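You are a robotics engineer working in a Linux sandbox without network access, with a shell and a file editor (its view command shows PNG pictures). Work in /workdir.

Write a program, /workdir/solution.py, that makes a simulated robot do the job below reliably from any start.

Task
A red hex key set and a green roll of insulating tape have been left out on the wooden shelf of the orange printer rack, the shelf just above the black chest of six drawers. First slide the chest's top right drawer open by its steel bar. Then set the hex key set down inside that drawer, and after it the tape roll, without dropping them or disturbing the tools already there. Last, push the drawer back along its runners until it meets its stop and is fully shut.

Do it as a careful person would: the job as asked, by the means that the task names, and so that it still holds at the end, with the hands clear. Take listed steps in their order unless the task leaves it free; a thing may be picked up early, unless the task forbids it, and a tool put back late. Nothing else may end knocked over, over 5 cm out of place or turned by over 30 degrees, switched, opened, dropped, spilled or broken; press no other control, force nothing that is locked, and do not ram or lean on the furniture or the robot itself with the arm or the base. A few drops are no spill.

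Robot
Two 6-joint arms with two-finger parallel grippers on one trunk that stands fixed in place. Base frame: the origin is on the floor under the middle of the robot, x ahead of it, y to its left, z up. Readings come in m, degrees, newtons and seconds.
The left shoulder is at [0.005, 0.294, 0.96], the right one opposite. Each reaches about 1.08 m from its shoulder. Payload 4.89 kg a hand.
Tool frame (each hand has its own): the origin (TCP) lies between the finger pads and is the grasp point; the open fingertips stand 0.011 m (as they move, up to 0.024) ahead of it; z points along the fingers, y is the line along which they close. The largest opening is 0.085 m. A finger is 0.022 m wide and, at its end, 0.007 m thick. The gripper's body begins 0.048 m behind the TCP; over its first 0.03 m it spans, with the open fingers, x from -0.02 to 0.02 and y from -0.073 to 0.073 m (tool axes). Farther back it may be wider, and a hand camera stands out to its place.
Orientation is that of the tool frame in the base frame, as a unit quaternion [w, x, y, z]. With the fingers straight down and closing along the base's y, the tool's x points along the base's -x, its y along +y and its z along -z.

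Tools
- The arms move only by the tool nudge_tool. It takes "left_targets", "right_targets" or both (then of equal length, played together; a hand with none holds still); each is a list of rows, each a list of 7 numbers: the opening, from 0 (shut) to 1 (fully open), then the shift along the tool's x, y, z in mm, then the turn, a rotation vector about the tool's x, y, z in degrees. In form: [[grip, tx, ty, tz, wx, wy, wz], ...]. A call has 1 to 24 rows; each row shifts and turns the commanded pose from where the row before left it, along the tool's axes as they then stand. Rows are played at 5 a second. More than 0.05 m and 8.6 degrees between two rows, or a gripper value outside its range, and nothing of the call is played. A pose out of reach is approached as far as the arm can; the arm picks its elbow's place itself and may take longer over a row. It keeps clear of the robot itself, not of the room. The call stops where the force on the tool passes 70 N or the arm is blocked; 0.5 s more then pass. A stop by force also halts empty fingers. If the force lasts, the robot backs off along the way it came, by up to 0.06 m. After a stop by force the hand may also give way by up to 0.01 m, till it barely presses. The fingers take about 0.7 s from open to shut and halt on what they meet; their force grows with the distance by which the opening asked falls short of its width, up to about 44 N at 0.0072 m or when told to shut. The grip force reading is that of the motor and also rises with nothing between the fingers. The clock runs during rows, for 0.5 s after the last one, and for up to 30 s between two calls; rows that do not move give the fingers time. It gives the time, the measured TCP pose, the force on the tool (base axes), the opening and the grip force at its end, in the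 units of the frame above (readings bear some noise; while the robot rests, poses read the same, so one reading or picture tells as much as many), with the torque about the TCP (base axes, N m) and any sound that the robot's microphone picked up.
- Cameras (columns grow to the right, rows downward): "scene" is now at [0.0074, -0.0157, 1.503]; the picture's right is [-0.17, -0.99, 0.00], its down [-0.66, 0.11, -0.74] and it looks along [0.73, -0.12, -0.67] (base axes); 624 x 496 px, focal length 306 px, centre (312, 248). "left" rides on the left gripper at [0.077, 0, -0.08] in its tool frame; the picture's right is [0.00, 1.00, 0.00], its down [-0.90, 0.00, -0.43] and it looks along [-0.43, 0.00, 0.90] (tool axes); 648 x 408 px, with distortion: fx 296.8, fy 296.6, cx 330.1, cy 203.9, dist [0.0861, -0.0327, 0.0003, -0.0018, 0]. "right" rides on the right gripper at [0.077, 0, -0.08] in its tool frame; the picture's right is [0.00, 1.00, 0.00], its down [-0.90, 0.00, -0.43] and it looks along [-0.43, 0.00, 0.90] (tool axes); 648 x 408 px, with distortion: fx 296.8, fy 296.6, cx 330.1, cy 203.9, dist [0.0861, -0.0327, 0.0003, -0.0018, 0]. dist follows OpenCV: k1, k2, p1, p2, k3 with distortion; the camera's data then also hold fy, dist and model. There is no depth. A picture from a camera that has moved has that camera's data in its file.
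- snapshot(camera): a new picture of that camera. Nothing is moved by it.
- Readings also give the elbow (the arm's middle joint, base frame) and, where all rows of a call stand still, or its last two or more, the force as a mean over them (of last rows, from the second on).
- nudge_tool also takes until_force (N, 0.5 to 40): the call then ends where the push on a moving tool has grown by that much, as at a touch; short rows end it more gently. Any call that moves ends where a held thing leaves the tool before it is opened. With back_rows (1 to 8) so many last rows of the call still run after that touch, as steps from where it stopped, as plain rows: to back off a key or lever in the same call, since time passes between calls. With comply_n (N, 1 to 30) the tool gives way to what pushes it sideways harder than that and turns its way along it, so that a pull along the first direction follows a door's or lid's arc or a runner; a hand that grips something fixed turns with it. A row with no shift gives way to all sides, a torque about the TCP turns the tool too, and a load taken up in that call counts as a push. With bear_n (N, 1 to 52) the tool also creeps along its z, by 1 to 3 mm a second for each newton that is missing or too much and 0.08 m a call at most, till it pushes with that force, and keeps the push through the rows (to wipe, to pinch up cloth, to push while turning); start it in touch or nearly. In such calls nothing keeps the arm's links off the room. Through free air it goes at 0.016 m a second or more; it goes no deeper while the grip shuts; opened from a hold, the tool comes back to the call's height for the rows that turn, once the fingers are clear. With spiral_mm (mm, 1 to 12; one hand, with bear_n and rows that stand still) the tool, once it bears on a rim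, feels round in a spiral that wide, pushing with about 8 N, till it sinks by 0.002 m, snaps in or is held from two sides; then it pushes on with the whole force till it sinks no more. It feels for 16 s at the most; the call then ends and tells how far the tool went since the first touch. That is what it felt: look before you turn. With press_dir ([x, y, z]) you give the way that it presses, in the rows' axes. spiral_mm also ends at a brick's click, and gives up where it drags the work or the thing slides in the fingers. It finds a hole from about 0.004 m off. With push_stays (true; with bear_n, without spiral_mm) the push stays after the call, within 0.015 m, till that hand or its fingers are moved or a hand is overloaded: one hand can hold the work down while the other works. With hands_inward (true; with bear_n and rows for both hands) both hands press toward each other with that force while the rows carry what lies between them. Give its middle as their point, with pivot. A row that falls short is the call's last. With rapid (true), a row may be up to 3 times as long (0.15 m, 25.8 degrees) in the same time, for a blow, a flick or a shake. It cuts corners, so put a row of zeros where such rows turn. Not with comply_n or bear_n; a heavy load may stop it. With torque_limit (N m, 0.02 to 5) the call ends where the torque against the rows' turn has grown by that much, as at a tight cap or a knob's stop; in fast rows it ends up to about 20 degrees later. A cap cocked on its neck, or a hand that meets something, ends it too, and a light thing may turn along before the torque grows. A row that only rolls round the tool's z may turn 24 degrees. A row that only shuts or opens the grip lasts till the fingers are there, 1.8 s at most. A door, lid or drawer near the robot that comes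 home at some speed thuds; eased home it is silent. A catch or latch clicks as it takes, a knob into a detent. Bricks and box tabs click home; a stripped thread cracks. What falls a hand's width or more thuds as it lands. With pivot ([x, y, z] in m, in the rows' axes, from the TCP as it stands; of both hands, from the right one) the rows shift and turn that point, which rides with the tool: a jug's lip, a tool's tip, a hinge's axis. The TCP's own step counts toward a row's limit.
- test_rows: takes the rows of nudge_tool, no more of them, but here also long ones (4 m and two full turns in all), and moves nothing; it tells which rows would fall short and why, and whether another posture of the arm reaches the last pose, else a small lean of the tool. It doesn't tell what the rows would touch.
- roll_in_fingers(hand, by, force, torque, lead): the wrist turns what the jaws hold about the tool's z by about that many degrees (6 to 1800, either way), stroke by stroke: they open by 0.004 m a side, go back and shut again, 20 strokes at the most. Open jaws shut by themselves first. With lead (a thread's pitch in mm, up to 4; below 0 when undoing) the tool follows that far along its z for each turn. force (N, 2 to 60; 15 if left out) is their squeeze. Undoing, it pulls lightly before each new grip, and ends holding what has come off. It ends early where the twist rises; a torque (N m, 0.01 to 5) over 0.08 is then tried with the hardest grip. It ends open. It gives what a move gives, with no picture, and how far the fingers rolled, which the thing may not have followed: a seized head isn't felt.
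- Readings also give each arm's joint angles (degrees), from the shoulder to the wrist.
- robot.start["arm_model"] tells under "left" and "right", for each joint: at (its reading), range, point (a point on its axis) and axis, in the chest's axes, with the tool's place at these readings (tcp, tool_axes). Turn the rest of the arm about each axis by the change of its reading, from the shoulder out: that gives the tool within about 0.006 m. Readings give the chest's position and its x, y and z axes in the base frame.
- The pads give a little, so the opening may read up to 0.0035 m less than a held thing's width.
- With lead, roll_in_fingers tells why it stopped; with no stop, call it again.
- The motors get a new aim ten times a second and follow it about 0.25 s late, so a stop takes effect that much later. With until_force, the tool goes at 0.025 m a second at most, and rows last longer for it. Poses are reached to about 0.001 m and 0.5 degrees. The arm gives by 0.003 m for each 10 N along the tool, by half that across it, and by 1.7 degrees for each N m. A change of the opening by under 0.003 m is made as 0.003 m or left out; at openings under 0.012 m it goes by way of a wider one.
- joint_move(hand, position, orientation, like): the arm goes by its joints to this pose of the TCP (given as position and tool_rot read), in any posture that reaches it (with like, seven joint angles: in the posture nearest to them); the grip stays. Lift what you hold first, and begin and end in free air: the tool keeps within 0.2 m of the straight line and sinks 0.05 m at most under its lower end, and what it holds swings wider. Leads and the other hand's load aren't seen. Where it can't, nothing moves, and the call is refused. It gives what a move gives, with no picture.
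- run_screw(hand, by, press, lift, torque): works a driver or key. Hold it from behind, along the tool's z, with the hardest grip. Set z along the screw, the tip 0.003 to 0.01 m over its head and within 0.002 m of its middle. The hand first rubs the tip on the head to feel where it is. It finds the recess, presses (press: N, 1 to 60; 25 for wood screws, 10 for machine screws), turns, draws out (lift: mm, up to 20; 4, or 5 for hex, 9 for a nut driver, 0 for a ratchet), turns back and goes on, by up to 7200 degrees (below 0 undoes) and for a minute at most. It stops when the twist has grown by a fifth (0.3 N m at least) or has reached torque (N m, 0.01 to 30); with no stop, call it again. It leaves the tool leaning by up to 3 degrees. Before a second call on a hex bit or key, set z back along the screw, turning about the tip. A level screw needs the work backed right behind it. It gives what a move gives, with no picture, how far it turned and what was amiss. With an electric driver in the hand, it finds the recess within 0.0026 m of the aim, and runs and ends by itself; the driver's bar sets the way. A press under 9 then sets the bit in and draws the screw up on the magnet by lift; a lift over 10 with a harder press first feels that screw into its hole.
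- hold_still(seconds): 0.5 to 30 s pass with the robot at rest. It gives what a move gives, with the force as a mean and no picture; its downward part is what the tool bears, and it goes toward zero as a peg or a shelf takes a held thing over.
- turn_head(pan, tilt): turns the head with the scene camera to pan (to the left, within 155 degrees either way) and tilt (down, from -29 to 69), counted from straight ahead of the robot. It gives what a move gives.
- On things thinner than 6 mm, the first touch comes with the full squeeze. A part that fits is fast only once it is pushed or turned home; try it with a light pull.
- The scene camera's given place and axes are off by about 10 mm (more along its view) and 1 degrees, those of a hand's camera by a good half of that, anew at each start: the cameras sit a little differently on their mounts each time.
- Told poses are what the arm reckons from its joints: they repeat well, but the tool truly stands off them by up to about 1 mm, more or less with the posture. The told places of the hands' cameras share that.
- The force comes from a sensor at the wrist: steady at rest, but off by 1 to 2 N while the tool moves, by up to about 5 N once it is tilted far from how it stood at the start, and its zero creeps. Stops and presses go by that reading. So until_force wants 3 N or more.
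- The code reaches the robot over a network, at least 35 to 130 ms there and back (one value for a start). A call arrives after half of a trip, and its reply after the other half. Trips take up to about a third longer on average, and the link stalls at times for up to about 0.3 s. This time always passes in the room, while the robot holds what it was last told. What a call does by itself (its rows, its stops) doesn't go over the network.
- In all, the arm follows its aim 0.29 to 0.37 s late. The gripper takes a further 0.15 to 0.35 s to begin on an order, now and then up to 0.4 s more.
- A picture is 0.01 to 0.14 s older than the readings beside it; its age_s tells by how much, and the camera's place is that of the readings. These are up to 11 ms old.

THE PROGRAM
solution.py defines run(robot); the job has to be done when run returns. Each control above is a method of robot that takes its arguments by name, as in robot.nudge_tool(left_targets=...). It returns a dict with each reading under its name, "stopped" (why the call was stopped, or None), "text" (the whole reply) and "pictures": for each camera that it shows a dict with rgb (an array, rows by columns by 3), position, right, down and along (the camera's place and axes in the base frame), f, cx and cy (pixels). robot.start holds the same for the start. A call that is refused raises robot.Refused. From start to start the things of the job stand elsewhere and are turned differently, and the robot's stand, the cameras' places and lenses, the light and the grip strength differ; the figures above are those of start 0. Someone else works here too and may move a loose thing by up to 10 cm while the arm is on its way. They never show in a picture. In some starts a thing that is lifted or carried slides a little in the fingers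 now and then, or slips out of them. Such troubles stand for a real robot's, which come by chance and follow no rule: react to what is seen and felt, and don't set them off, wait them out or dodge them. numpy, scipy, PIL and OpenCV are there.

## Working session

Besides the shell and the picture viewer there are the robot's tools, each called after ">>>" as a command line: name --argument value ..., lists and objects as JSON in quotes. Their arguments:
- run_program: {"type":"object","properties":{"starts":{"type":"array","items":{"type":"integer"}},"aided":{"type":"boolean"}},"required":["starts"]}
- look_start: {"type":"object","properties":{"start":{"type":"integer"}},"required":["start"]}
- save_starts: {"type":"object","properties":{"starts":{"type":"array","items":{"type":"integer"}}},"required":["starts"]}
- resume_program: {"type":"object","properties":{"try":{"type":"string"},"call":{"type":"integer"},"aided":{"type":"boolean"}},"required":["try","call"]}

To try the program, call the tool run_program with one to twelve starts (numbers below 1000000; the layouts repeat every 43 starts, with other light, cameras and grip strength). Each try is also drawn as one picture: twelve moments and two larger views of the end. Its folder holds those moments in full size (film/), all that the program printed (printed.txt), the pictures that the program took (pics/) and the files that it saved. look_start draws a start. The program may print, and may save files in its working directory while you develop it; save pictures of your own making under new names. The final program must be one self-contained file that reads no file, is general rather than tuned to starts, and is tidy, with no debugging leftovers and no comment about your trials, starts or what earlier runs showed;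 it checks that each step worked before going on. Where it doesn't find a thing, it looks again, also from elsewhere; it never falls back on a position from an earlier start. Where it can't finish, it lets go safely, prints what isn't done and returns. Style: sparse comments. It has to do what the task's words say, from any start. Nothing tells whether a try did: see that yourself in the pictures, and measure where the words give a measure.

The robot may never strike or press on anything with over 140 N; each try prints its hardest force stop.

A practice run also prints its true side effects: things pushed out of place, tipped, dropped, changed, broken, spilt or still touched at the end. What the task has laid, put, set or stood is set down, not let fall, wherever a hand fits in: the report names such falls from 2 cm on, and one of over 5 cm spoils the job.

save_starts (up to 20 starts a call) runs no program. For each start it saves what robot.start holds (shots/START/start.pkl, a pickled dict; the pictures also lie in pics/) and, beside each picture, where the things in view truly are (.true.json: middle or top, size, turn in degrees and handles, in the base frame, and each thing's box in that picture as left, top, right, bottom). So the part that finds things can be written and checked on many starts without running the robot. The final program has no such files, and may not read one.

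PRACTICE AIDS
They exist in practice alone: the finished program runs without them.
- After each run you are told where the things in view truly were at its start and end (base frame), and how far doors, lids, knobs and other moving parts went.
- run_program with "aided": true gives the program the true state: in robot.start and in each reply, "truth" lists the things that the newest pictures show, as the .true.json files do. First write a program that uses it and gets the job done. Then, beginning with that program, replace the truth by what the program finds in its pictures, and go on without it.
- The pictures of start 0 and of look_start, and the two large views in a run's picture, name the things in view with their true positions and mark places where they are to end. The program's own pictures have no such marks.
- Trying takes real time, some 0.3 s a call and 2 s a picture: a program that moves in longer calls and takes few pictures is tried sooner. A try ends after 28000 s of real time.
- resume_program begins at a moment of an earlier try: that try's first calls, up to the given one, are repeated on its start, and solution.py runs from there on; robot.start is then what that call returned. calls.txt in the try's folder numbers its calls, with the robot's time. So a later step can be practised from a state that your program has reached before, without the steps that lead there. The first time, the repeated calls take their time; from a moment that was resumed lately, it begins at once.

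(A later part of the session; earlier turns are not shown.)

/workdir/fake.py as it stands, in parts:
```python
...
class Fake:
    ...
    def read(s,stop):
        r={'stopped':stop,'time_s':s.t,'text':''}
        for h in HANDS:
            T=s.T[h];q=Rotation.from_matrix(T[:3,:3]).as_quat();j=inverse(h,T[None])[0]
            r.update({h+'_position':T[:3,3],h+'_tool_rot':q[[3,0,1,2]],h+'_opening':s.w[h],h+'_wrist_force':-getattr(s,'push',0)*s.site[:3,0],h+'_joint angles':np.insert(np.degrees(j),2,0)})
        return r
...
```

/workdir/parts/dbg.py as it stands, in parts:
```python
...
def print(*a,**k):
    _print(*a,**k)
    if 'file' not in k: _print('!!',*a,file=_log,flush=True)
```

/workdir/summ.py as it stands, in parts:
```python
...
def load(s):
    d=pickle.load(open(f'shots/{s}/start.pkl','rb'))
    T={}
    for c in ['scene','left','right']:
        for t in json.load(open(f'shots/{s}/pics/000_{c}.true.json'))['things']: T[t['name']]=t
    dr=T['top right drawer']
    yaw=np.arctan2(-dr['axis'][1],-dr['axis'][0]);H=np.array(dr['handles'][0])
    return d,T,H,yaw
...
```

View /workdir/runs/012_start201/film.png

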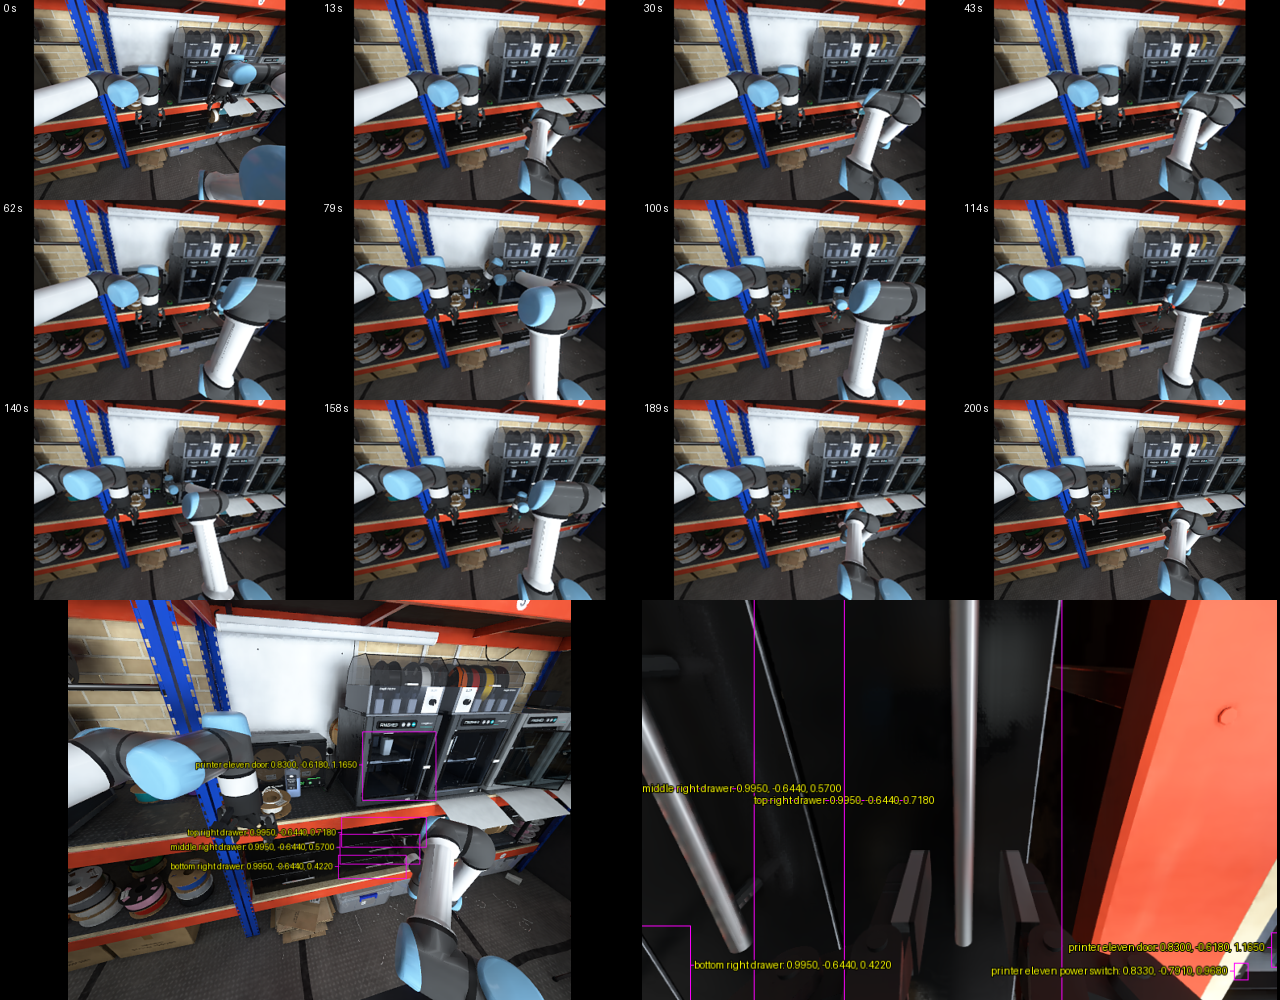

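```bash
cd /workdir && cat > t.py <<'E'
import re,glob,pickle,numpy as np
true={133:290.1,136:310.7,137:305.9,138:307.4,140:306.4,141:309.3,142:305.4,143:306.7,144:306.8,145:304.8,146:307.3,148:305.6,192:305.3,193:306.5,195:310.2,196:305.8,197:306.9,198:309.7,201:302.2,202:306.6,203:306,205:309.8,206:309.6,207:286.4}
for r in sorted(glob.glob('runs/01[012]_start*')):
    n=int(r.split('start')[1]);L=open(r+'/log.txt').read().split('\n')
    v=[l for l in L if l.startswith('view')][1];i2=L.index(v);seg=[];cur=None;prev=None;o=''
    for l in L[:i2]:
        if not l.startswith('  t'): continue
        p=np.array(re.search(r'\[(.*?)\]',l)[1].split(),float);F=np.array(re.search(r'F \[(.*?)\]',l)[1].split(),float);w=float(re.search(r' w (\S+)',l)[1])
        if w<0.016:
            if cur is None: cur=[]; seg.append(cur);o+=' | jump %s dF %s'%(((p-prev[0])*1000).round(1),(F-prev[1]).round(0));idle=prev[1]
            elif len(cur)==1: o+=' drag %.0f'%(F-idle)[0]
            cur.append((p,F))
        else: cur=None
        prev=(p,F)
    g=[d['now'][d['camera']+'_grasp_force'] for d in (pickle.load(open(f,'rb')) for f in sorted(glob.glob(r+'/v*.pkl')))]
    print(n,'grip %.0f'%max(g),'slip %.1f'%(float(v.split()[-1])*1000-true.get(n,np.nan)),re.sub(' +',' ',o))
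E
python3 t.py
```

```text
18 grip 0 slip nan  | jump [0. 0. 0.2] dF [0. 0. 2.] drag 15 | jump [ 0.4 -0.3 0.7] dF [1. 0. 2.] drag 15
2 grip 0 slip nan  | jump [-0.3 0.1 -1. ] dF [-1. 1. -0.] drag 11 | jump [-0.3 -0.1 -0.6] dF [-4. 0. 0.] drag 12
22 grip 0 slip nan  | jump [-0.2 0. -0.3] dF [-0. -1. -0.] drag 14 | jump [0.5 0.2 0.8] dF [1. 1. 3.] drag 14
27 grip 0 slip nan  | jump [ 0. 0.2 -0.4] dF [-1. -0. 0.] drag 18 | jump [0.1 0.9 1.5] dF [ 0. -1. 1.] drag 18
28 grip 0 slip nan  | jump [0. 0. 0.] dF [-1. 1. -0.] drag 10 | jump [0.8 0. 0.8] dF [3. 0. 2.] drag 11
39 grip 0 slip nan  | jump [ 0. 0.1 -0.9] dF [ 0. -1. 0.] drag 14 | jump [0.7 0.1 1. ] dF [4. 1. 2.] drag 14
5 grip 0 slip nan  | jump [ 0. 0. -0.1] dF [ 0. -1. -0.] drag 17 | jump [1.2 0.1 1.2] dF [ 3. -0. 1.] drag 16
6 grip 0 slip nan  | jump [ 0. 0. -0.5] dF [-1. -0. -1.] drag 16 | jump [1.1 0. 1.2] dF [ 2. -1. 4.] drag 16
133 grip 37 slip 0.1  | jump [ 0. -0.1 0.2] dF [ 0. 0. -0.] drag 18 | jump [2.4 0.1 2.2] dF [ 6. -1. 3.] drag 18
136 grip 38 slip 0.0  | jump [ 0. -0.1 -0.8] dF [-1. 0. -3.] drag 17 | jump [0.4 0.1 0.4] dF [2. 1. 1.] drag 17
137 grip 39 slip -0.3  | jump [-0.2 0.1 -1. ] dF [0. 0. 0.] drag 13 | jump [0.3 0.3 0.4] dF [2. 0. 2.] drag 13
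138 grip 27 slip 0.3  | jump [ 0. -0.1 -0.4] dF [-1. 0. 0.] drag 9 | jump [0.6 0.1 0.7] dF [2. 0. 2.] drag 9
140 grip 41 slip 0.2  | jump [0. 0. 0.] dF [ 0. -0. 1.] drag 17 | jump [ 1.1 -0.5 0.3] dF [ 3. -2. -0.] drag 17
141 grip 28 slip 0.6  | jump [ 0.1 0.2 -1.2] dF [-1. 0. -3.] drag 18 | jump [1.2 0. 1.4] dF [ 3. -0. 3.] drag 19
142 grip 35 slip 0.2  | jump [-0.1 0.1 -0.5] dF [-0. -1. -0.] drag 18 | jump [0.4 0. 0.4] dF [2. 0. 2.] drag 18
143 grip 25 slip 0.2  | jump [ 0.1 0. -0.7] dF [-0. 0. 0.] drag 10 | jump [0.2 0.2 0. ] dF [0. 0. 1.] drag 10
144 grip 28 slip -0.1  | jump [-0.4 0. 0.4] dF [0. 0. 2.] drag 13 | jump [0.7 0. 1. ] dF [ 2. -1. 2.] drag 13
145 grip 34 slip 0.4  | jump [-0.9 0.5 -0.5] dF [1. 0. 0.] drag 15 | jump [ 0.1 -0.1 -0.2] dF [-0. -1. 0.] drag 16
146 grip 35 slip 0.2  | jump [-0.1 1.1 2.2] dF [0. 0. 4.] drag 8 | jump [1.3 0. 2.1] dF [ 2. -0. 4.] drag 8
148 grip 39 slip 0.3  | jump [ 0. -0.1 -0.1] dF [ 1. -0. 0.] drag 15 | jump [ 0.4 -0.2 0.6] dF [ 1. -0. 3.] drag 15
192 grip 24 slip -0.1  | jump [ 0. 0.2 -0.7] dF [-0. -1. 0.] drag 16 | jump [0.6 0.2 1. ] dF [3. 0. 2.] drag 16
193 grip 23 slip 0.2  | jump [-0.2 -0.5 -0.3] dF [ 0. -0. 0.] drag 10 | jump [0.2 0.2 0.4] dF [1. 0. 1.] drag 9
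195 grip 37 slip -0.2  | jump [ 0. 0.2 -0.1] dF [0. 1. 0.] drag 18 | jump [-0.1 0.1 0.2] dF [0. 0. 1.] drag 19
196 grip 21 slip 0.1  | jump [ 0.2 -0.1 -0.6] dF [-0. -0. -2.] drag 15 | jump [0. 0.1 0.3] dF [ 0. -0. 1.] drag 15
197 grip 32 slip 0.3  | jump [ 0.1 -0.3 2. ] dF [-1. 0. 4.] drag 13 | jump [0.9 0. 2. ] dF [ 3. -0. 4.] drag 14
198 grip 21 slip -0.1  | jump [-1.2 -0.3 0.2] dF [-0. -1. 0.] drag 16 | jump [ 0.7 -0.1 1.4] dF [ 3. -0. 2.] drag 16
201 grip 22 slip -172.2  | jump [ 0. -0.1 0.2] dF [0. 0. 1.] drag 19 | jump [ 3.6 -0.4 6.4] dF [13. -1. 15.] drag -0
202 grip 39 slip -0.3  | jump [-0.1 0. -0.6] dF [-1. 1. -0.] drag 11 | jump [ 0. 0.1 -0.1] dF [ 0. -0. 0.] drag 12
203 grip 38 slip 0.3  | jump [-0.3 -0.2 1. ] dF [0. 2. 3.] drag 15 | jump [2.1 0.1 1.8] dF [ 4. -0. 3.] drag 14
205 grip 36 slip 0.7  | jump [ 0.3 -0.1 0.8] dF [ 0. -0. 2.] drag 16 | jump [0.3 0. 0.5] dF [ 1. -0. 3.] drag 16
206 grip 37 slip -0.0  | jump [-0.4 1.1 0.5] dF [-1. -0. 1.] drag 17 | jump [ 1.4 -0.1 1.6] dF [3. 0. 2.] drag 18
207 grip 27 slip 0.0  | jump [-0.1 -0.1 1.1] dF [-0. 0. 2.] drag 14 | jump [2.1 0.2 2. ] dF [ 5. -0. 4.] drag 14
```

```bash
cd /workdir && ls && cat mk.sh && wc -l parts/*.py && cat parts/p0_head.py parts/p1_kin.py parts/p3_view.py parts/p2_move.py
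```

```text
cal.pkl
fake.py
fk.sh
geo.py
geo1.py
geo2.py
geo3.py
lg.py
lib.py
mk.sh
mont.py
parts
parts_010
pics
runs
shots
solution.py
start0
summ.py
summ2.py
t.py
t_all.py
t_cal.py
t_cal2.py
t_floor.py
t_kin.py
t_kin2.py
t_mask.py
t_mv.py
t_ov.py
t_rack.py
t_thing.py
v
views.py
#!/bin/bash
cd /workdir/parts; cat p0_head.py p1_kin.py p3_view.py p2_move.py "$@" > ../solution.py
   37 parts/dbg.py
   28 parts/ex1.py
   33 parts/ex2.py
   42 parts/kin0.py
   73 parts/p0_head.py
  244 parts/p1_kin.py
  168 parts/p2_move.py
  101 parts/p3_view.py
  266 parts/p4_see.py
  218 parts/p5_plan.py
  307 parts/p6_task.py
 1517 total
"""Open the top right drawer, put the hex key set and the tape roll in it, and shut it.

Planning is done in the rack's frame: the origin is on the floor under the middle of
the shut drawer's bar, x points into the rack, y to the left and z up.
"""
import itertools
from typing import NamedTuple

import cv2
import numpy as np
from scipy.optimize import least_squares, minimize
from scipy.spatial.transform import Rotation

X, Y, Z = np.eye(3)
HANDS = ("left", "right")


class Trouble(Exception):
    """A step could not be done."""


def pose(position=(0, 0, 0), rotation=np.eye(3)):
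    out = np.eye(4)
    out[:3, :3], out[:3, 3] = rotation, position
    return out


def turn(axis, degrees):
    return Rotation.from_rotvec(axis * np.radians(degrees)).as_matrix()


def shifted(frame, by):
    return pose(by) @ frame


def apply(frames, points):
    """The points as one frame places them, or as each of several does."""
    if frames.ndim == 2:
        return points @ frames[:3, :3].T + frames[:3, 3]
    return points @ frames[:, :3, :3].transpose(0, 2, 1) + frames[:, None, :3, 3]


def grid(*axes):
    return np.stack(np.meshgrid(*axes, indexing="ij"), -1).reshape(-1, len(axes))


def gap_between(a, b):
    """Distance in m and angle in degrees between two poses."""
    angle = Rotation.from_matrix(a[:3, :3].T @ b[:3, :3]).magnitude()
    return np.linalg.norm(a[:3, 3] - b[:3, 3]), np.degrees(angle)


def between(poses, step=0.02, angle=6.0):
    """The straight path through the poses, cut into short steps."""
    out = [poses[0]]
    for a, b in zip(poses, poses[1:]):
        length, swing = gap_between(a, b)
        count = int(max(1, np.ceil(length / step), np.ceil(swing / angle)))
        spin = Rotation.from_matrix(a[:3, :3].T @ b[:3, :3]).as_rotvec()
        part = np.arange(1, count + 1)[:, None] / count
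        turns = a[:3, :3] @ Rotation.from_rotvec(part * spin).as_matrix()
        out += [pose(p, r) for p, r in zip(a[:3, 3] + part * (b - a)[:3, 3], turns)]
    return np.array(out)


def climb(score, guess, steps):
    """The local maximum of score near guess."""
    simplex = guess + np.vstack([np.zeros(len(guess)), np.diag(steps)])
    found = minimize(lambda v: -score(v), guess, method="Nelder-Mead",
                     options={"initial_simplex": simplex, "xatol": 1e-4, "fatol": 1e-4, "maxfev": 400})
    return found.x, -found.fun


# ---------------------------------------------------------------- arms and room

SIDE = {"left": 1, "right": -1}
UPPER_ARM, FOREARM, WRIST_SIDE, WRIST_LINK, TOOL_LENGTH = 0.425, 0.3922, 0.1338, 0.0999, 0.2419
JOINT_LOW = np.radians([-165, -90, 12, -61, 14, -168])
JOINT_HIGH = np.radians([165, 107, 158, 268, 166, 168])
FULL_OPENING = 0.085

SHELF_Z, BAR_Z, FLOOR_Z, FRONT_X = 0.945, 0.762, 0.682, 0.028
BAR_HALF, BAR_WIDTH, COLUMN_Y, DRAWER_PITCH = 0.1, 0.012, 0.555, 0.1485
INNER_X, BACK_X, INNER_Y, TRAVEL = 0.058, 0.42, 0.241, 0.33

# Boxes as x, y and z ranges.
STAND = np.array([[(-0.15, 0.18), (-0.57, 0.57), (0.74, 0.80)],
                  [(-0.16, 0.16), (-0.16, 0.16), (0.00, 0.80)],
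                  [(-0.12, -0.02), (-0.03, 0.03), (0.80, 1.45)],
                  [(-0.13, 0.05), (-0.08, 0.08), (1.42, 1.58)]])
ROOM = np.array([[(-0.022, 1), (-3, 3), (0.845, SHELF_Z)],      # beam and shelf
                 [(FRONT_X, 1), (-3, 3), (0, 0.85)],            # chest
                 [(-0.008, 1), (0.45, 0.66), (0, 0.77)],        # its other bars
                 [(-0.008, 1), (-0.1, 0.1), (0, 0.63)],
                 [(-0.050, 1), (-3, -0.28), (0, 0.85)],         # printers below
                 [(-0.220, 1), (-3, -0.245), (0.86, 0.96)],     # foam aprons
                 [(0.008, 1), (-3, 0.224), (0.94, 1.8)],        # printers above
                 [(-0.020, 1), (-3, -0.11), (0.94, 1.8)],
                 [(-0.035, 1), (0.83, 0.95), (0, 3)],           # upright
                 [(-0.022, 1), (-3, 3), (1.68, 3)],             # upper shelf
                 [(-0.400, 1), (-3, 3), (1.80, 3)],             # open doors on it
                 [(-3, -1.30), (0.88, 3), (0, 0.98)],           # workbench
                 [(0.000, 1), (0.95, 3), (0.3, 1.3)],           # next bay
                 [(0.022, 0.080), (0.755, 0.83), (0.94, 1.23)],   # spray can
                 [(0.190, 1), (0.465, 0.58), (0.94, 1.25)],     # bottle
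                 [(0.215, 1), (0.220, 0.35), (0.94, 1.16)],     # brace
                 [(0.280, 1), (0.220, 0.85), (0.94, 1.30)],     # dryer
                 [(0.500, 1), (-3, 3), (0, 3)]], float)
# Upright cylinders as x, y, radius and top.
SPOOL = np.array([(0.106, 0.657, 0.101, 1.011), (0.109, 0.657, 0.064, 1.052)])


def drawer_boxes(out):
    """The drawer's bar, front, sides and floor when it stands out so far."""
    boxes = np.array([[(-0.007, FRONT_X), (-BAR_HALF, BAR_HALF), (0.755, 0.769)],
                      [(FRONT_X, INNER_X), (-0.27, 0.27), (0.64, 0.794)],
                      [(FRONT_X, BACK_X), (INNER_Y, 0.255), (0.66, 0.78)],
                      [(FRONT_X, BACK_X), (-0.255, -INNER_Y), (0.66, 0.78)],
                      [(FRONT_X, BACK_X), (-0.255, 0.255), (0.66, FLOOR_Z)]])
    boxes[:, 0] -= out
    return boxes


def tip_reach(opening):
    """How far the fingertips stand ahead of the TCP."""
    return 0.011 + 0.0572 * (np.sqrt(1 - ((opening / 2 - 0.005) / 0.0572) ** 2) - 0.755)


def other_hand(hand):
    return HANDS[hand == "left"]


def shoulder(hand):
    return np.array([0.06, 0.42 * SIDE[hand], 0.96])


def arm_plane(heading):
    ahead = np.stack([np.cos(heading), np.sin(heading), 0 * heading], -1)
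    return ahead, np.cross(Z, ahead)


def forward(hand, joints):
    """Tool poses (base frame) and the arm's corner points for rows of joint angles."""
    side = SIDE[hand]
    q = np.atleast_2d(joints).T[..., None]
    ahead, left = arm_plane(-side * q[0, :, 0])
    inward = -side * left

    def leaning(angle):
        return np.sin(angle) * ahead + np.cos(angle) * Z

    elbow = shoulder(hand) + UPPER_ARM * leaning(q[1])
    wrist = elbow + FOREARM * leaning(q[1] + q[2])
    link = leaning(q[1] + q[2] - q[3] + np.pi / 2)
    z = np.cos(q[4]) * inward - np.sin(q[4]) * leaning(q[1] + q[2] - q[3])
    x = -np.cos(q[5]) * link + side * np.sin(q[5]) * np.cross(z, link)
    tools = np.tile(np.eye(4), (len(z), 1, 1))
    tools[:, :3] = np.stack([x, np.cross(z, x), z,
                             wrist + WRIST_SIDE * inward + WRIST_LINK * link + TOOL_LENGTH * z], -1)
    return tools, (elbow, wrist, inward, link)


def inverse(hand, tools):
    """Joint angles in the starting posture for tool poses (base frame); NaN where out of reach."""
    side = SIDE[hand]
    x, z = tools[:, :3, 0], tools[:, :3, 2]
    centre = tools[:, :3, 3] - TOOL_LENGTH * z - shoulder(hand)
    radius = np.hypot(centre[:, 0], centre[:, 1])
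    heading = np.arctan2(centre[:, 1], centre[:, 0]) + side * np.arcsin(WRIST_SIDE / np.maximum(radius, 0.14))
    ahead, left = arm_plane(heading)
    pitch = np.arctan2(-(z * ahead).sum(1), -z[:, 2])
    link = np.cos(pitch)[:, None] * ahead - np.sin(pitch)[:, None] * Z
    wrist = centre - WRIST_LINK * link
    out, up = (wrist * ahead).sum(1), wrist[:, 2]
    q3 = np.arccos(np.clip((out ** 2 + up ** 2 - UPPER_ARM ** 2 - FOREARM ** 2) / (2 * UPPER_ARM * FOREARM), -1, 1))
    q2 = np.arctan2(out, up) - np.arctan2(FOREARM * np.sin(q3), UPPER_ARM + FOREARM * np.cos(q3))
    q4 = (q2 + q3 - pitch + 1.3) % (2 * np.pi) - 1.3
    q5 = np.arccos(np.clip(-side * (left * z).sum(1), -1, 1))
    q6 = np.arctan2(side * (x * np.cross(z, link)).sum(1), -(x * link).sum(1))
    joints = np.stack([-side * heading, q2, q3, q4, q5, q6], -1)
    joints[(joints < JOINT_LOW).any(1) | (joints > JOINT_HIGH).any(1) | (radius < 0.2)] = np.nan
    return joints


def hand_balls(opening, tips):
    """Balls (x, y, z, radius) round the wrist and gripper in the tool frame."""
    half = opening / 2
    balls = [(0, 0, -0.265, 0.05), (0, 0, -0.225, 0.05), (0, 0, -0.18, 0.045), (0, 0, -0.14, 0.044),
             (0, 0, -0.10, 0.043), (0.083, 0, -0.093, 0.026), (0.055, 0, -0.11, 0.02), (-0.045, 0, -0.11, 0.025)]
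    for sign in (1, -1):
        balls += [(0, sign * (0.042 + 0.22 * half), -0.068, 0.024), (0, sign * (half + 0.014), -0.038, 0.018)]
        if tips:
            balls.append((0, sign * (half + 0.004), tip_reach(opening) - 0.012, 0.012))
    return np.array(balls)


def arm_balls(hand, joints, opening=FULL_OPENING, tips=True):
    """Centres and radii of balls that cover the arm (base frame), from the shoulder out."""
    tools, (elbow, wrist, inward, link) = forward(hand, joints)
    root = shoulder(hand) + 0 * elbow
    balls = [(root, 0.08), (root - 0.1 * Z, 0.08)]
    balls += [(root + t * (elbow - root) + 0.138 * inward, r)
              for t, r in zip(np.linspace(0, 1, 7), (0.08, 0.062, 0.06, 0.06, 0.06, 0.062, 0.08))]
    balls += [(elbow + t * (wrist - elbow) + 0.007 * inward, r)
              for t, r in zip(np.linspace(0, 1, 8), (0.072, 0.06, 0.05, 0.047, 0.047, 0.047, 0.05, 0.06))]
    balls += [(wrist + a * inward + b * link, 0.05) for a, b in ((0.07, 0), (0.134, -0.025), (0.134, 0.04))]
    own = hand_balls(opening, tips)
    return (np.concatenate([np.stack([c for c, _ in balls], 1), apply(tools, own[:, :3])], 1),
            np.r_[[r for _, r in balls], own[:, 3]])


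def box_gap(centres, radii, boxes):
    gap = np.full(len(centres), np.inf)
    for low, high in boxes.transpose(0, 2, 1):
        outside = np.maximum(np.maximum(low - centres, centres - high), 0)
        gap = np.minimum(gap, (np.sqrt((outside ** 2).sum(-1)) - radii).min(1))
    return gap


def cylinder_gap(centres, radii, cylinders):
    gap = np.full(len(centres), np.inf)
    for x, y, radius, top in cylinders:
        aside = np.hypot(centres[..., 0] - x, centres[..., 1] - y) - radius
        gap = np.minimum(gap, (np.hypot(np.maximum(aside, 0), np.maximum(centres[..., 2] - top, 0)) - radii).min(1))
    return gap


def ball_gap(a, radii_a, b, radii_b):
    square = (a ** 2).sum(-1)[:, :, None] + (b ** 2).sum(-1)[:, None] - 2 * a @ b.transpose(0, 2, 1)
    return (np.sqrt(np.maximum(square, 0)) - radii_a[:, None] - radii_b).min((1, 2))


def effort(a, b):
    """A measure of the arm's way between joint angles."""
    return np.nan_to_num(np.linalg.norm(np.subtract(a, b) * [2, 2, 1.5, 0.7, 0.7, 0.3], axis=-1))


class Planner:
    """Reach and clearance of one arm. site is the rack's pose in the base frame."""

    def __init__(self, hand, site, boxes, things=()):
        self.hand, self.site, self.boxes, self.other = hand, site, boxes, None
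        self.cylinders = np.vstack([SPOOL, *(thing.cylinders() for thing in things)])

    def gap(self, centres, radii=0):
        """The room round each set of balls in the rack's frame."""
        return np.minimum(box_gap(centres, radii, self.boxes), cylinder_gap(centres, radii, self.cylinders))

    def joints(self, tools):
        return inverse(self.hand, self.site @ np.reshape(tools, (-1, 4, 4)))

    def tools(self, joints):
        return np.linalg.inv(self.site) @ forward(self.hand, joints)[0]

    def clearance(self, joints, opening=FULL_OPENING, tips=True):
        """The room that the arm has at each row of joint angles; nearness to a joint's limit counts too."""
        joints = np.atleast_2d(joints)
        gap = np.full(len(joints), -1.0)
        reached = np.flatnonzero(~np.isnan(joints[:, 0]))
        for rows in np.array_split(reached, len(reached) // 2000 + 1) if len(reached) else ():
            c, r = arm_balls(self.hand, joints[rows], opening, tips)
            q = joints[rows].T
            outreach = UPPER_ARM * np.sin(q[1]) + FOREARM * np.sin(q[1] + q[2]) + WRIST_LINK * np.cos(q[1] + q[2] - q[3])
            gaps = [outreach - 0.16, self.gap(apply(np.linalg.inv(self.site), c[:, 3:]), r[3:]),
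                    box_gap(c[:, 4:], r[4:], STAND),
                    ball_gap(c[:, 22:], r[22:], c[:, :16], r[:16]) + 0.01,
                    ball_gap(c[:, 13:22], r[13:22], c[:, :6], r[:6]),
                    (np.linalg.norm(c - shoulder(other_hand(self.hand)), axis=-1) - r).min(1) - 0.24,
                    0.005 + 0.3 * np.minimum(joints[rows] - JOINT_LOW, JOINT_HIGH - joints[rows]).min(1)]
            if self.other is not None:
                gaps.append(ball_gap(c, r + 0.02, *self.other))
            gap[rows] = np.min(gaps, 0)
        return gap

    def along(self, paths, opening=FULL_OPENING, tips=True):
        """The least clearance on each of several tool paths of equal length."""
        paths = np.asarray(paths)
        joints = self.joints(paths).reshape(len(paths), -1, 6)
        jumps = np.abs(np.diff(joints, axis=1)).max((1, 2), initial=0)
        joints[np.isnan(joints).any((1, 2)) | (jumps > 0.8)] = np.nan
        return self.clearance(joints.reshape(-1, 6), opening, tips).reshape(len(paths), -1).min(1)

    def route(self, start, goal, opening=FULL_OPENING):
        """Joint angles in short steps through free air, by way of up to two points."""
        def line(a, b):
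            return np.linspace(a, b, int(np.abs(a - b).max() / 0.035) + 2)

        def length(*points):
            return effort(points[:-1], points[1:]).sum()

        ends = [(q, self.clearance(q, opening)[0] - 0.002) for q in (start, goal)]
        rng = np.random.default_rng(0)
        for margin in (0.05, 0.03, 0.015):
            def free(a, b):
                path = line(a, b)
                needed = [gap + 0.04 * np.abs(path - q).max(1) for q, gap in ends]
                return (self.clearance(path, opening) >= np.minimum(margin, np.min(needed, 0))).all()

            if free(start, goal):
                return line(start, goal)
            vias = (start + rng.uniform(-0.1, 1.1, (500, 1)) * (goal - start)
                    + rng.normal(size=(500, 6)) * rng.uniform(0.05, 0.6, (500, 1)))
            vias = np.clip(vias, JOINT_LOW, JOINT_HIGH)
            vias = vias[(self.clearance(vias, opening) > margin) & ~np.isnan(self.joints(self.tools(vias))[:, 0])]
            outward, homeward = [], []
            for via in sorted(vias, key=lambda v: length(start, v, goal))[:150]:
                first, last = free(start, via), free(via, goal)
                if first and last:
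                    return np.vstack([line(start, via), line(via, goal)[1:]])
                outward += [via] if first else []
                homeward += [via] if last else []
            for a, b in sorted(itertools.product(outward, homeward), key=lambda v: length(start, *v, goal))[:150]:
                if free(a, b):
                    return np.vstack([line(start, a), line(a, b)[1:], line(b, goal)[1:]])
        return None


# ---------------------------------------------------------------- pictures

class View:
    """A picture with its camera's pose (right, down, along) and the hand that carries it."""

    def __init__(self, picture, frame, tool=None, opening=FULL_OPENING):
        self.picture, self.frame, self.tool, self.opening = picture, frame, tool, opening
        self.rgb = np.asarray(picture["rgb"], np.float32)

    def pixels(self, points):
        p = self.picture
        q = (points - self.frame[:3, 3]) @ self.frame[:3, :3]
        depth = np.maximum(q[..., 2], 1e-6)
        x, y = q[..., 0] / depth, q[..., 1] / depth
        r = np.minimum(x * x + y * y, 2.2)
        k1, k2, p1, p2, k3 = p.get("dist", np.zeros(5))
        gain = 1 + k1 * r + k2 * r ** 2 + k3 * r ** 3
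        x, y = np.clip(x, -3, 3), np.clip(y, -3, 3)
        u = p["f"] * (x * gain + 2 * p1 * x * y + p2 * (r + 2 * x * x)) + p["cx"]
        v = p.get("fy", p["f"]) * (y * gain + p1 * (r + 2 * y * y) + 2 * p2 * x * y) + p["cy"]
        return np.where(q[..., 2:] > 0.01, np.stack([u, v], -1) - 0.5, -1e3)

    def sample(self, image, points):
        """The image's values where the points show, and which of them are in the picture."""
        uv = self.pixels(points)
        height, width = image.shape[:2]
        seen = (uv >= 0).all(-1) & (uv[..., 0] < width - 1) & (uv[..., 1] < height - 1)
        flat = np.zeros((-(-seen.size // 1024) * 1024, 2), np.float32)
        flat[:seen.size] = uv.reshape(-1, 2)
        values = cv2.remap(image, flat.reshape(-1, 1024, 2), None, cv2.INTER_LINEAR)
        return values.reshape(len(flat), -1)[:seen.size].reshape(seen.shape + image.shape[2:]), seen

    def rays(self):
        """The direction in which each pixel looks."""
        p = self.picture
        height, width = self.rgb.shape[:2]
        lens = np.array([[p["f"], 0, p["cx"] - 0.5], [0, p.get("fy", p["f"]), p["cy"] - 0.5], [0, 0, 1]])
        uv = grid(np.arange(height), np.arange(width))[:, None, ::-1].astype(float)
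        flat = cv2.undistortPoints(uv, lens, np.array(p.get("dist", np.zeros(5)), float))
        return np.dstack([flat.reshape(height, width, 2), np.ones((height, width))]) @ self.frame[:3, :3].T


def shows_box(origin, rays, boxes):
    """Which rays from origin run into one of the boxes."""
    hit = np.zeros(rays.shape[:-1], bool)
    for box in np.asarray(boxes):
        ends = (box.T - origin) / np.where(rays == 0, 1e-9, rays)[..., None, :]
        hit |= np.maximum(ends.min(-2).max(-1), 0) < ends.max(-2).min(-1)
    return hit


def told_frame(picture):
    axes = np.column_stack([picture[k] for k in ("right", "down", "along")])
    return pose(picture["position"], Rotation.from_matrix(axes).as_matrix())


def tool_pose(readings, hand):
    w, x, y, z = readings[hand + "_tool_rot"]
    return pose(readings[hand + "_position"], Rotation.from_quat([x, y, z, w]).as_matrix())


STRIP = (0.011, 0.0438, 0.0490, -0.0246, 0.0095)


def strip_edges(gap):
    """Point pairs just inside and outside the light strips on the open fingers (tool frame)."""
    x, inner, outer, root, tip = STRIP
    along, across = np.linspace(root + 0.002, tip - 0.002, 12), np.linspace(inner + 0.001, outer - 0.001, 5)
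    edges = ([(x, inner, z, 0, -1, 0) for z in along] + [(x, y, root, 0, 0, -1) for y in across]
             + [(x, outer, z, 0, 1, 0) for z in along] + [(x, y, tip, 0, 0, 1) for y in across])
    edges = np.vstack([edges, np.array(edges) * [1, -1, 1, 1, -1, 1]])
    on_finger = np.tile(np.arange(34) < 17, 2)
    return edges[:, :3] - gap * edges[:, 3:], edges[:, :3] + gap * edges[:, 3:], on_finger


def calibrate(picture, tool):
    """The correction to a hand camera's told frame, from where its own fingers show."""
    told = np.linalg.inv(tool) @ told_frame(picture)
    view = View(picture, told)

    def contrast(image, shifts, gap):
        inside, outside, on_finger = strip_edges(gap)
        a, b = (view.sample(image, p - shifts[:, None])[0] for p in (inside, outside))
        step = np.where(on_finger, np.tanh(1.5 * (a - b).min(-1)), 0.7 * np.tanh(1.5 * np.abs(a - b).max(-1)))
        patchy = np.abs(a - np.median(a, axis=1, keepdims=True)).max(-1)
        return (step - np.tanh(patchy)).mean(1)

    bright = np.log(view.rgb + 20)
    span = np.arange(-0.016, 0.0161, 0.0016)
    shifts = grid(span, span, 1.6 * span) @ told[:3, :3].T
    scores = contrast(cv2.GaussianBlur(bright, (0, 0), 1.5), shifts, 0.002)
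    sharp = cv2.GaussianBlur(bright, (0, 0), 0.8)
    fits = []
    for shift in shifts[np.argsort(-scores)[:4]]:
        for gap in (0.0012, 0.0005):
            shift, score = climb(lambda v: contrast(sharp, v[None], gap)[0], shift, [gap] * 3)
        fits.append((score, shift))
    score, shift = max(fits, key=lambda f: f[0])
    return pose(shift @ told[:3, :3]), score


# ---------------------------------------------------------------- moving

def rows_for(start, poses, opening, step, angle):
    """nudge_tool rows that follow the poses, each at most so long."""
    fine = between([start, *poses], step / 4, angle / 4)
    rows, last = [], start
    for here, after in zip(fine[1:], [*fine[2:], None]):
        if after is None or (np.array(gap_between(last, after)) > (step, angle)).any():
            change = np.linalg.inv(last) @ here
            spin = Rotation.from_matrix(change[:3, :3]).as_rotvec(degrees=True)
            rows.append(([min(opening / FULL_OPENING, 1.0), *(1000 * change[:3, 3]), *spin], here))
            last = here
    return rows


DOWN = np.diag([-1.0, 1, -1])
CAMERA_AT, SIGHT = np.array([0.077, 0, -0.08]), 15
RESTS = np.radians([(q1, q2, q3, q2 + q3, 90, 0) for q1 in range(-105, 46, 15)
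                    for q2, q3 in ((-30, 110), (-15, 100), (0, 85))])


def lookout_poses(middle, toward, spans):
    """Tool poses whose camera looks at middle from these distances, roughly along toward."""
    aim = Rotation.align_vectors([toward], [Z])[0].as_matrix()
    leans = [(0, 0)] + [(lean, way) for lean in (15, 30, 45) for way in range(0, 360, 45)]
    poses, slants = [], []
    for (lean, way), roll in itertools.product(leans, range(0, 360, 30)):
        sight = aim @ turn(Z, way) @ turn(Y, lean) @ turn(Z, roll)
        axes = sight @ turn(Y, SIGHT)
        poses += [pose(middle - span * sight[:, 2] - axes @ CAMERA_AT, axes) for span in spans]
        slants += [lean] * len(spans)
    return np.array(poses), np.array(slants)


def share_in_sight(tools, points):
    """The share of the points that each pose's camera shows above the fingers."""
    local = (np.einsum("nji,nkj->nki", tools[:, :3, :3], points - tools[:, None, :3, 3]) - CAMERA_AT) @ turn(Y, -25.5)
    up, aside = local[..., 0] / local[..., 2], local[..., 1] / local[..., 2]
    return ((up < 0.62) & (up > -0.22) & (np.abs(aside) < 0.95)).mean(1)


class Body:
    """The robot, seen from the rack's frame."""

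    def __init__(self, robot):
        self.robot, self.now = robot, robot.start
        self.site, self.drawer_out = np.eye(4), 0.0
        self.asked = dict.fromkeys(HANDS, FULL_OPENING)
        self.mount = {"scene": np.eye(4)}

    def tool(self, hand):
        return np.linalg.inv(self.site) @ tool_pose(self.now, hand)

    def joints(self, hand):
        return np.radians(np.delete(self.now[hand + "_joint angles"], 2))

    def force(self, hand):
        return self.now[hand + "_wrist_force"] @ self.site[:3, :3]

    def width(self, hand):
        return self.now[hand + "_opening"]

    def planner(self, hand, things=(), boxes=()):
        """A planner for working at the shelf and in the drawer."""
        return Planner(hand, self.site, np.array([*ROOM, *drawer_boxes(self.drawer_out), *boxes]), things)

    def traveller(self, hand):
        """A planner that also keeps off whatever lies on the shelf and in the drawer."""
        return self.planner(hand, boxes=[[(-0.03, 1), (0.2, 0.7), (0.9, SHELF_Z + 0.035)],
                                         [(FRONT_X - self.drawer_out, 1), (-0.25, 0.25), (0.66, 0.78)]])

    def view(self, hand):
        """A new picture from a hand, in the rack's frame."""
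        picture = self.robot.snapshot(camera=hand)["pictures"][hand]
        frame = np.linalg.inv(self.site) @ told_frame(picture) @ self.mount[hand]
        return View(picture, frame, self.tool(hand), self.width(hand))

    def nudge(self, hand, rows, **options):
        self.now = self.robot.nudge_tool(**{hand + "_targets": np.array(rows, float).tolist()}, **options)
        return self.now["stopped"]

    def follow(self, hand, poses, step=0.03, angle=6.0, **options):
        """Move the tool through the poses; gives the reason if it was stopped."""
        while True:
            rows = rows_for(self.tool(hand), poses, self.asked[hand], step, angle)
            stopped = self.nudge(hand, [row for row, _ in rows[:24]], **options)
            if stopped or len(rows) <= 24:
                return stopped
            poses = [p for _, p in rows[24:]]

    def reach(self, hand, poses, step=0.03, angle=6.0):
        """Move through free air and check that the tool arrived."""
        stopped = self.follow(hand, poses, step, angle)
        for _ in range(2):
            miss, swing = gap_between(self.tool(hand), poses[-1])
            if stopped or miss > 0.04 or (miss < 0.002 and swing < 1):
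                break
            stopped = self.follow(hand, poses[-1:], step, angle)
        miss, swing = gap_between(self.tool(hand), poses[-1])
        if stopped or miss > 0.008 or swing > 4:
            raise Trouble(f"the {hand} hand did not get where it was sent ({stopped or f'{miss:.3f} m short'})")

    def grip(self, hand, opening):
        self.asked[hand] = opening
        self.nudge(hand, [[min(opening / FULL_OPENING, 1.0)] + [0] * 6])
        return self.width(hand)

    def route(self, hand, goal, alone=False):
        planner = self.traveller(hand)
        if not alone:
            planner.other = arm_balls(other_hand(hand), self.joints(other_hand(hand)))
        joints = planner.joints(goal)[0]
        path = None if np.isnan(joints[0]) else planner.route(self.joints(hand), joints, self.asked[hand])
        if path is None:
            raise Trouble(f"no free way for the {hand} hand")
        return planner.tools(path[1:])

    def make_way(self, hand, tools):
        """Move the other arm aside if it is near this one at any of the tool poses."""
        other = other_hand(hand)
        joints = self.planner(hand).joints(tools)
        centres, radii = arm_balls(hand, joints[~np.isnan(joints[:, 0])])
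        rests = np.vstack([self.joints(other), RESTS])
        own = arm_balls(other, rests)
        gaps = np.min([ball_gap(*own, c[None], radii) for c in centres], 0)
        if gaps[0] > 0.07:
            return
        planner = self.traveller(other)
        scores = np.minimum(gaps / 2, 0.08) + np.minimum(planner.clearance(rests), 0.08) - 0.01 * effort(rests, rests[0])
        for best in [k for k in np.argsort(-scores) if gaps[k] > 0.04 and planner.clearance(rests[k]) > 0.02][:4]:
            try:
                way = self.route(other, planner.tools(rests[best]))
            except Trouble:
                continue
            return self.reach(other, way, 0.04, 7.5)
        raise Trouble(f"no place to rest the {other} arm")

    def travel(self, hand, goal, work=()):
        """Take the hand to goal, with the other arm clear of its way and of the work that follows."""
        self.make_way(hand, np.array([*self.route(hand, goal, alone=True)[::3], goal, *work]))
        self.reach(hand, self.route(hand, goal), 0.04, 7.5)

    def looks(self, points, toward, spans, hands=HANDS, count=3):
        """Pictures of the points, each from another place."""
        tools, slants = lookout_poses(points.mean(0), toward, spans)
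        worth = 0.15 * share_in_sight(tools, points) - 0.0006 * slants
        scores = []
        for hand in hands:
            planner = self.traveller(hand)
            joints = planner.joints(tools)
            room = planner.clearance(joints)
            cost = 0.012 * effort(joints, self.joints(hand)) + 0.05 * np.fmax(joints[:, 0] - 0.8, 0)
            scores.append(np.where(room > 0.02, worth + np.minimum(room, 0.05) - cost, -1))
        scores = np.array(scores)
        cameras = tools[:, :3, 3] + tools[:, :3, :3] @ CAMERA_AT
        for _ in range(count):
            side, best = np.unravel_index(scores.argmax(), scores.shape)
            if scores[side, best] < -0.5:
                return
            scores[:, np.linalg.norm(cameras - cameras[best], axis=1) < 0.1] = -1
            try:
                self.travel(hands[side], tools[best])
            except Trouble as trouble:
                print(trouble)
                continue
            yield self.view(hands[side])
```

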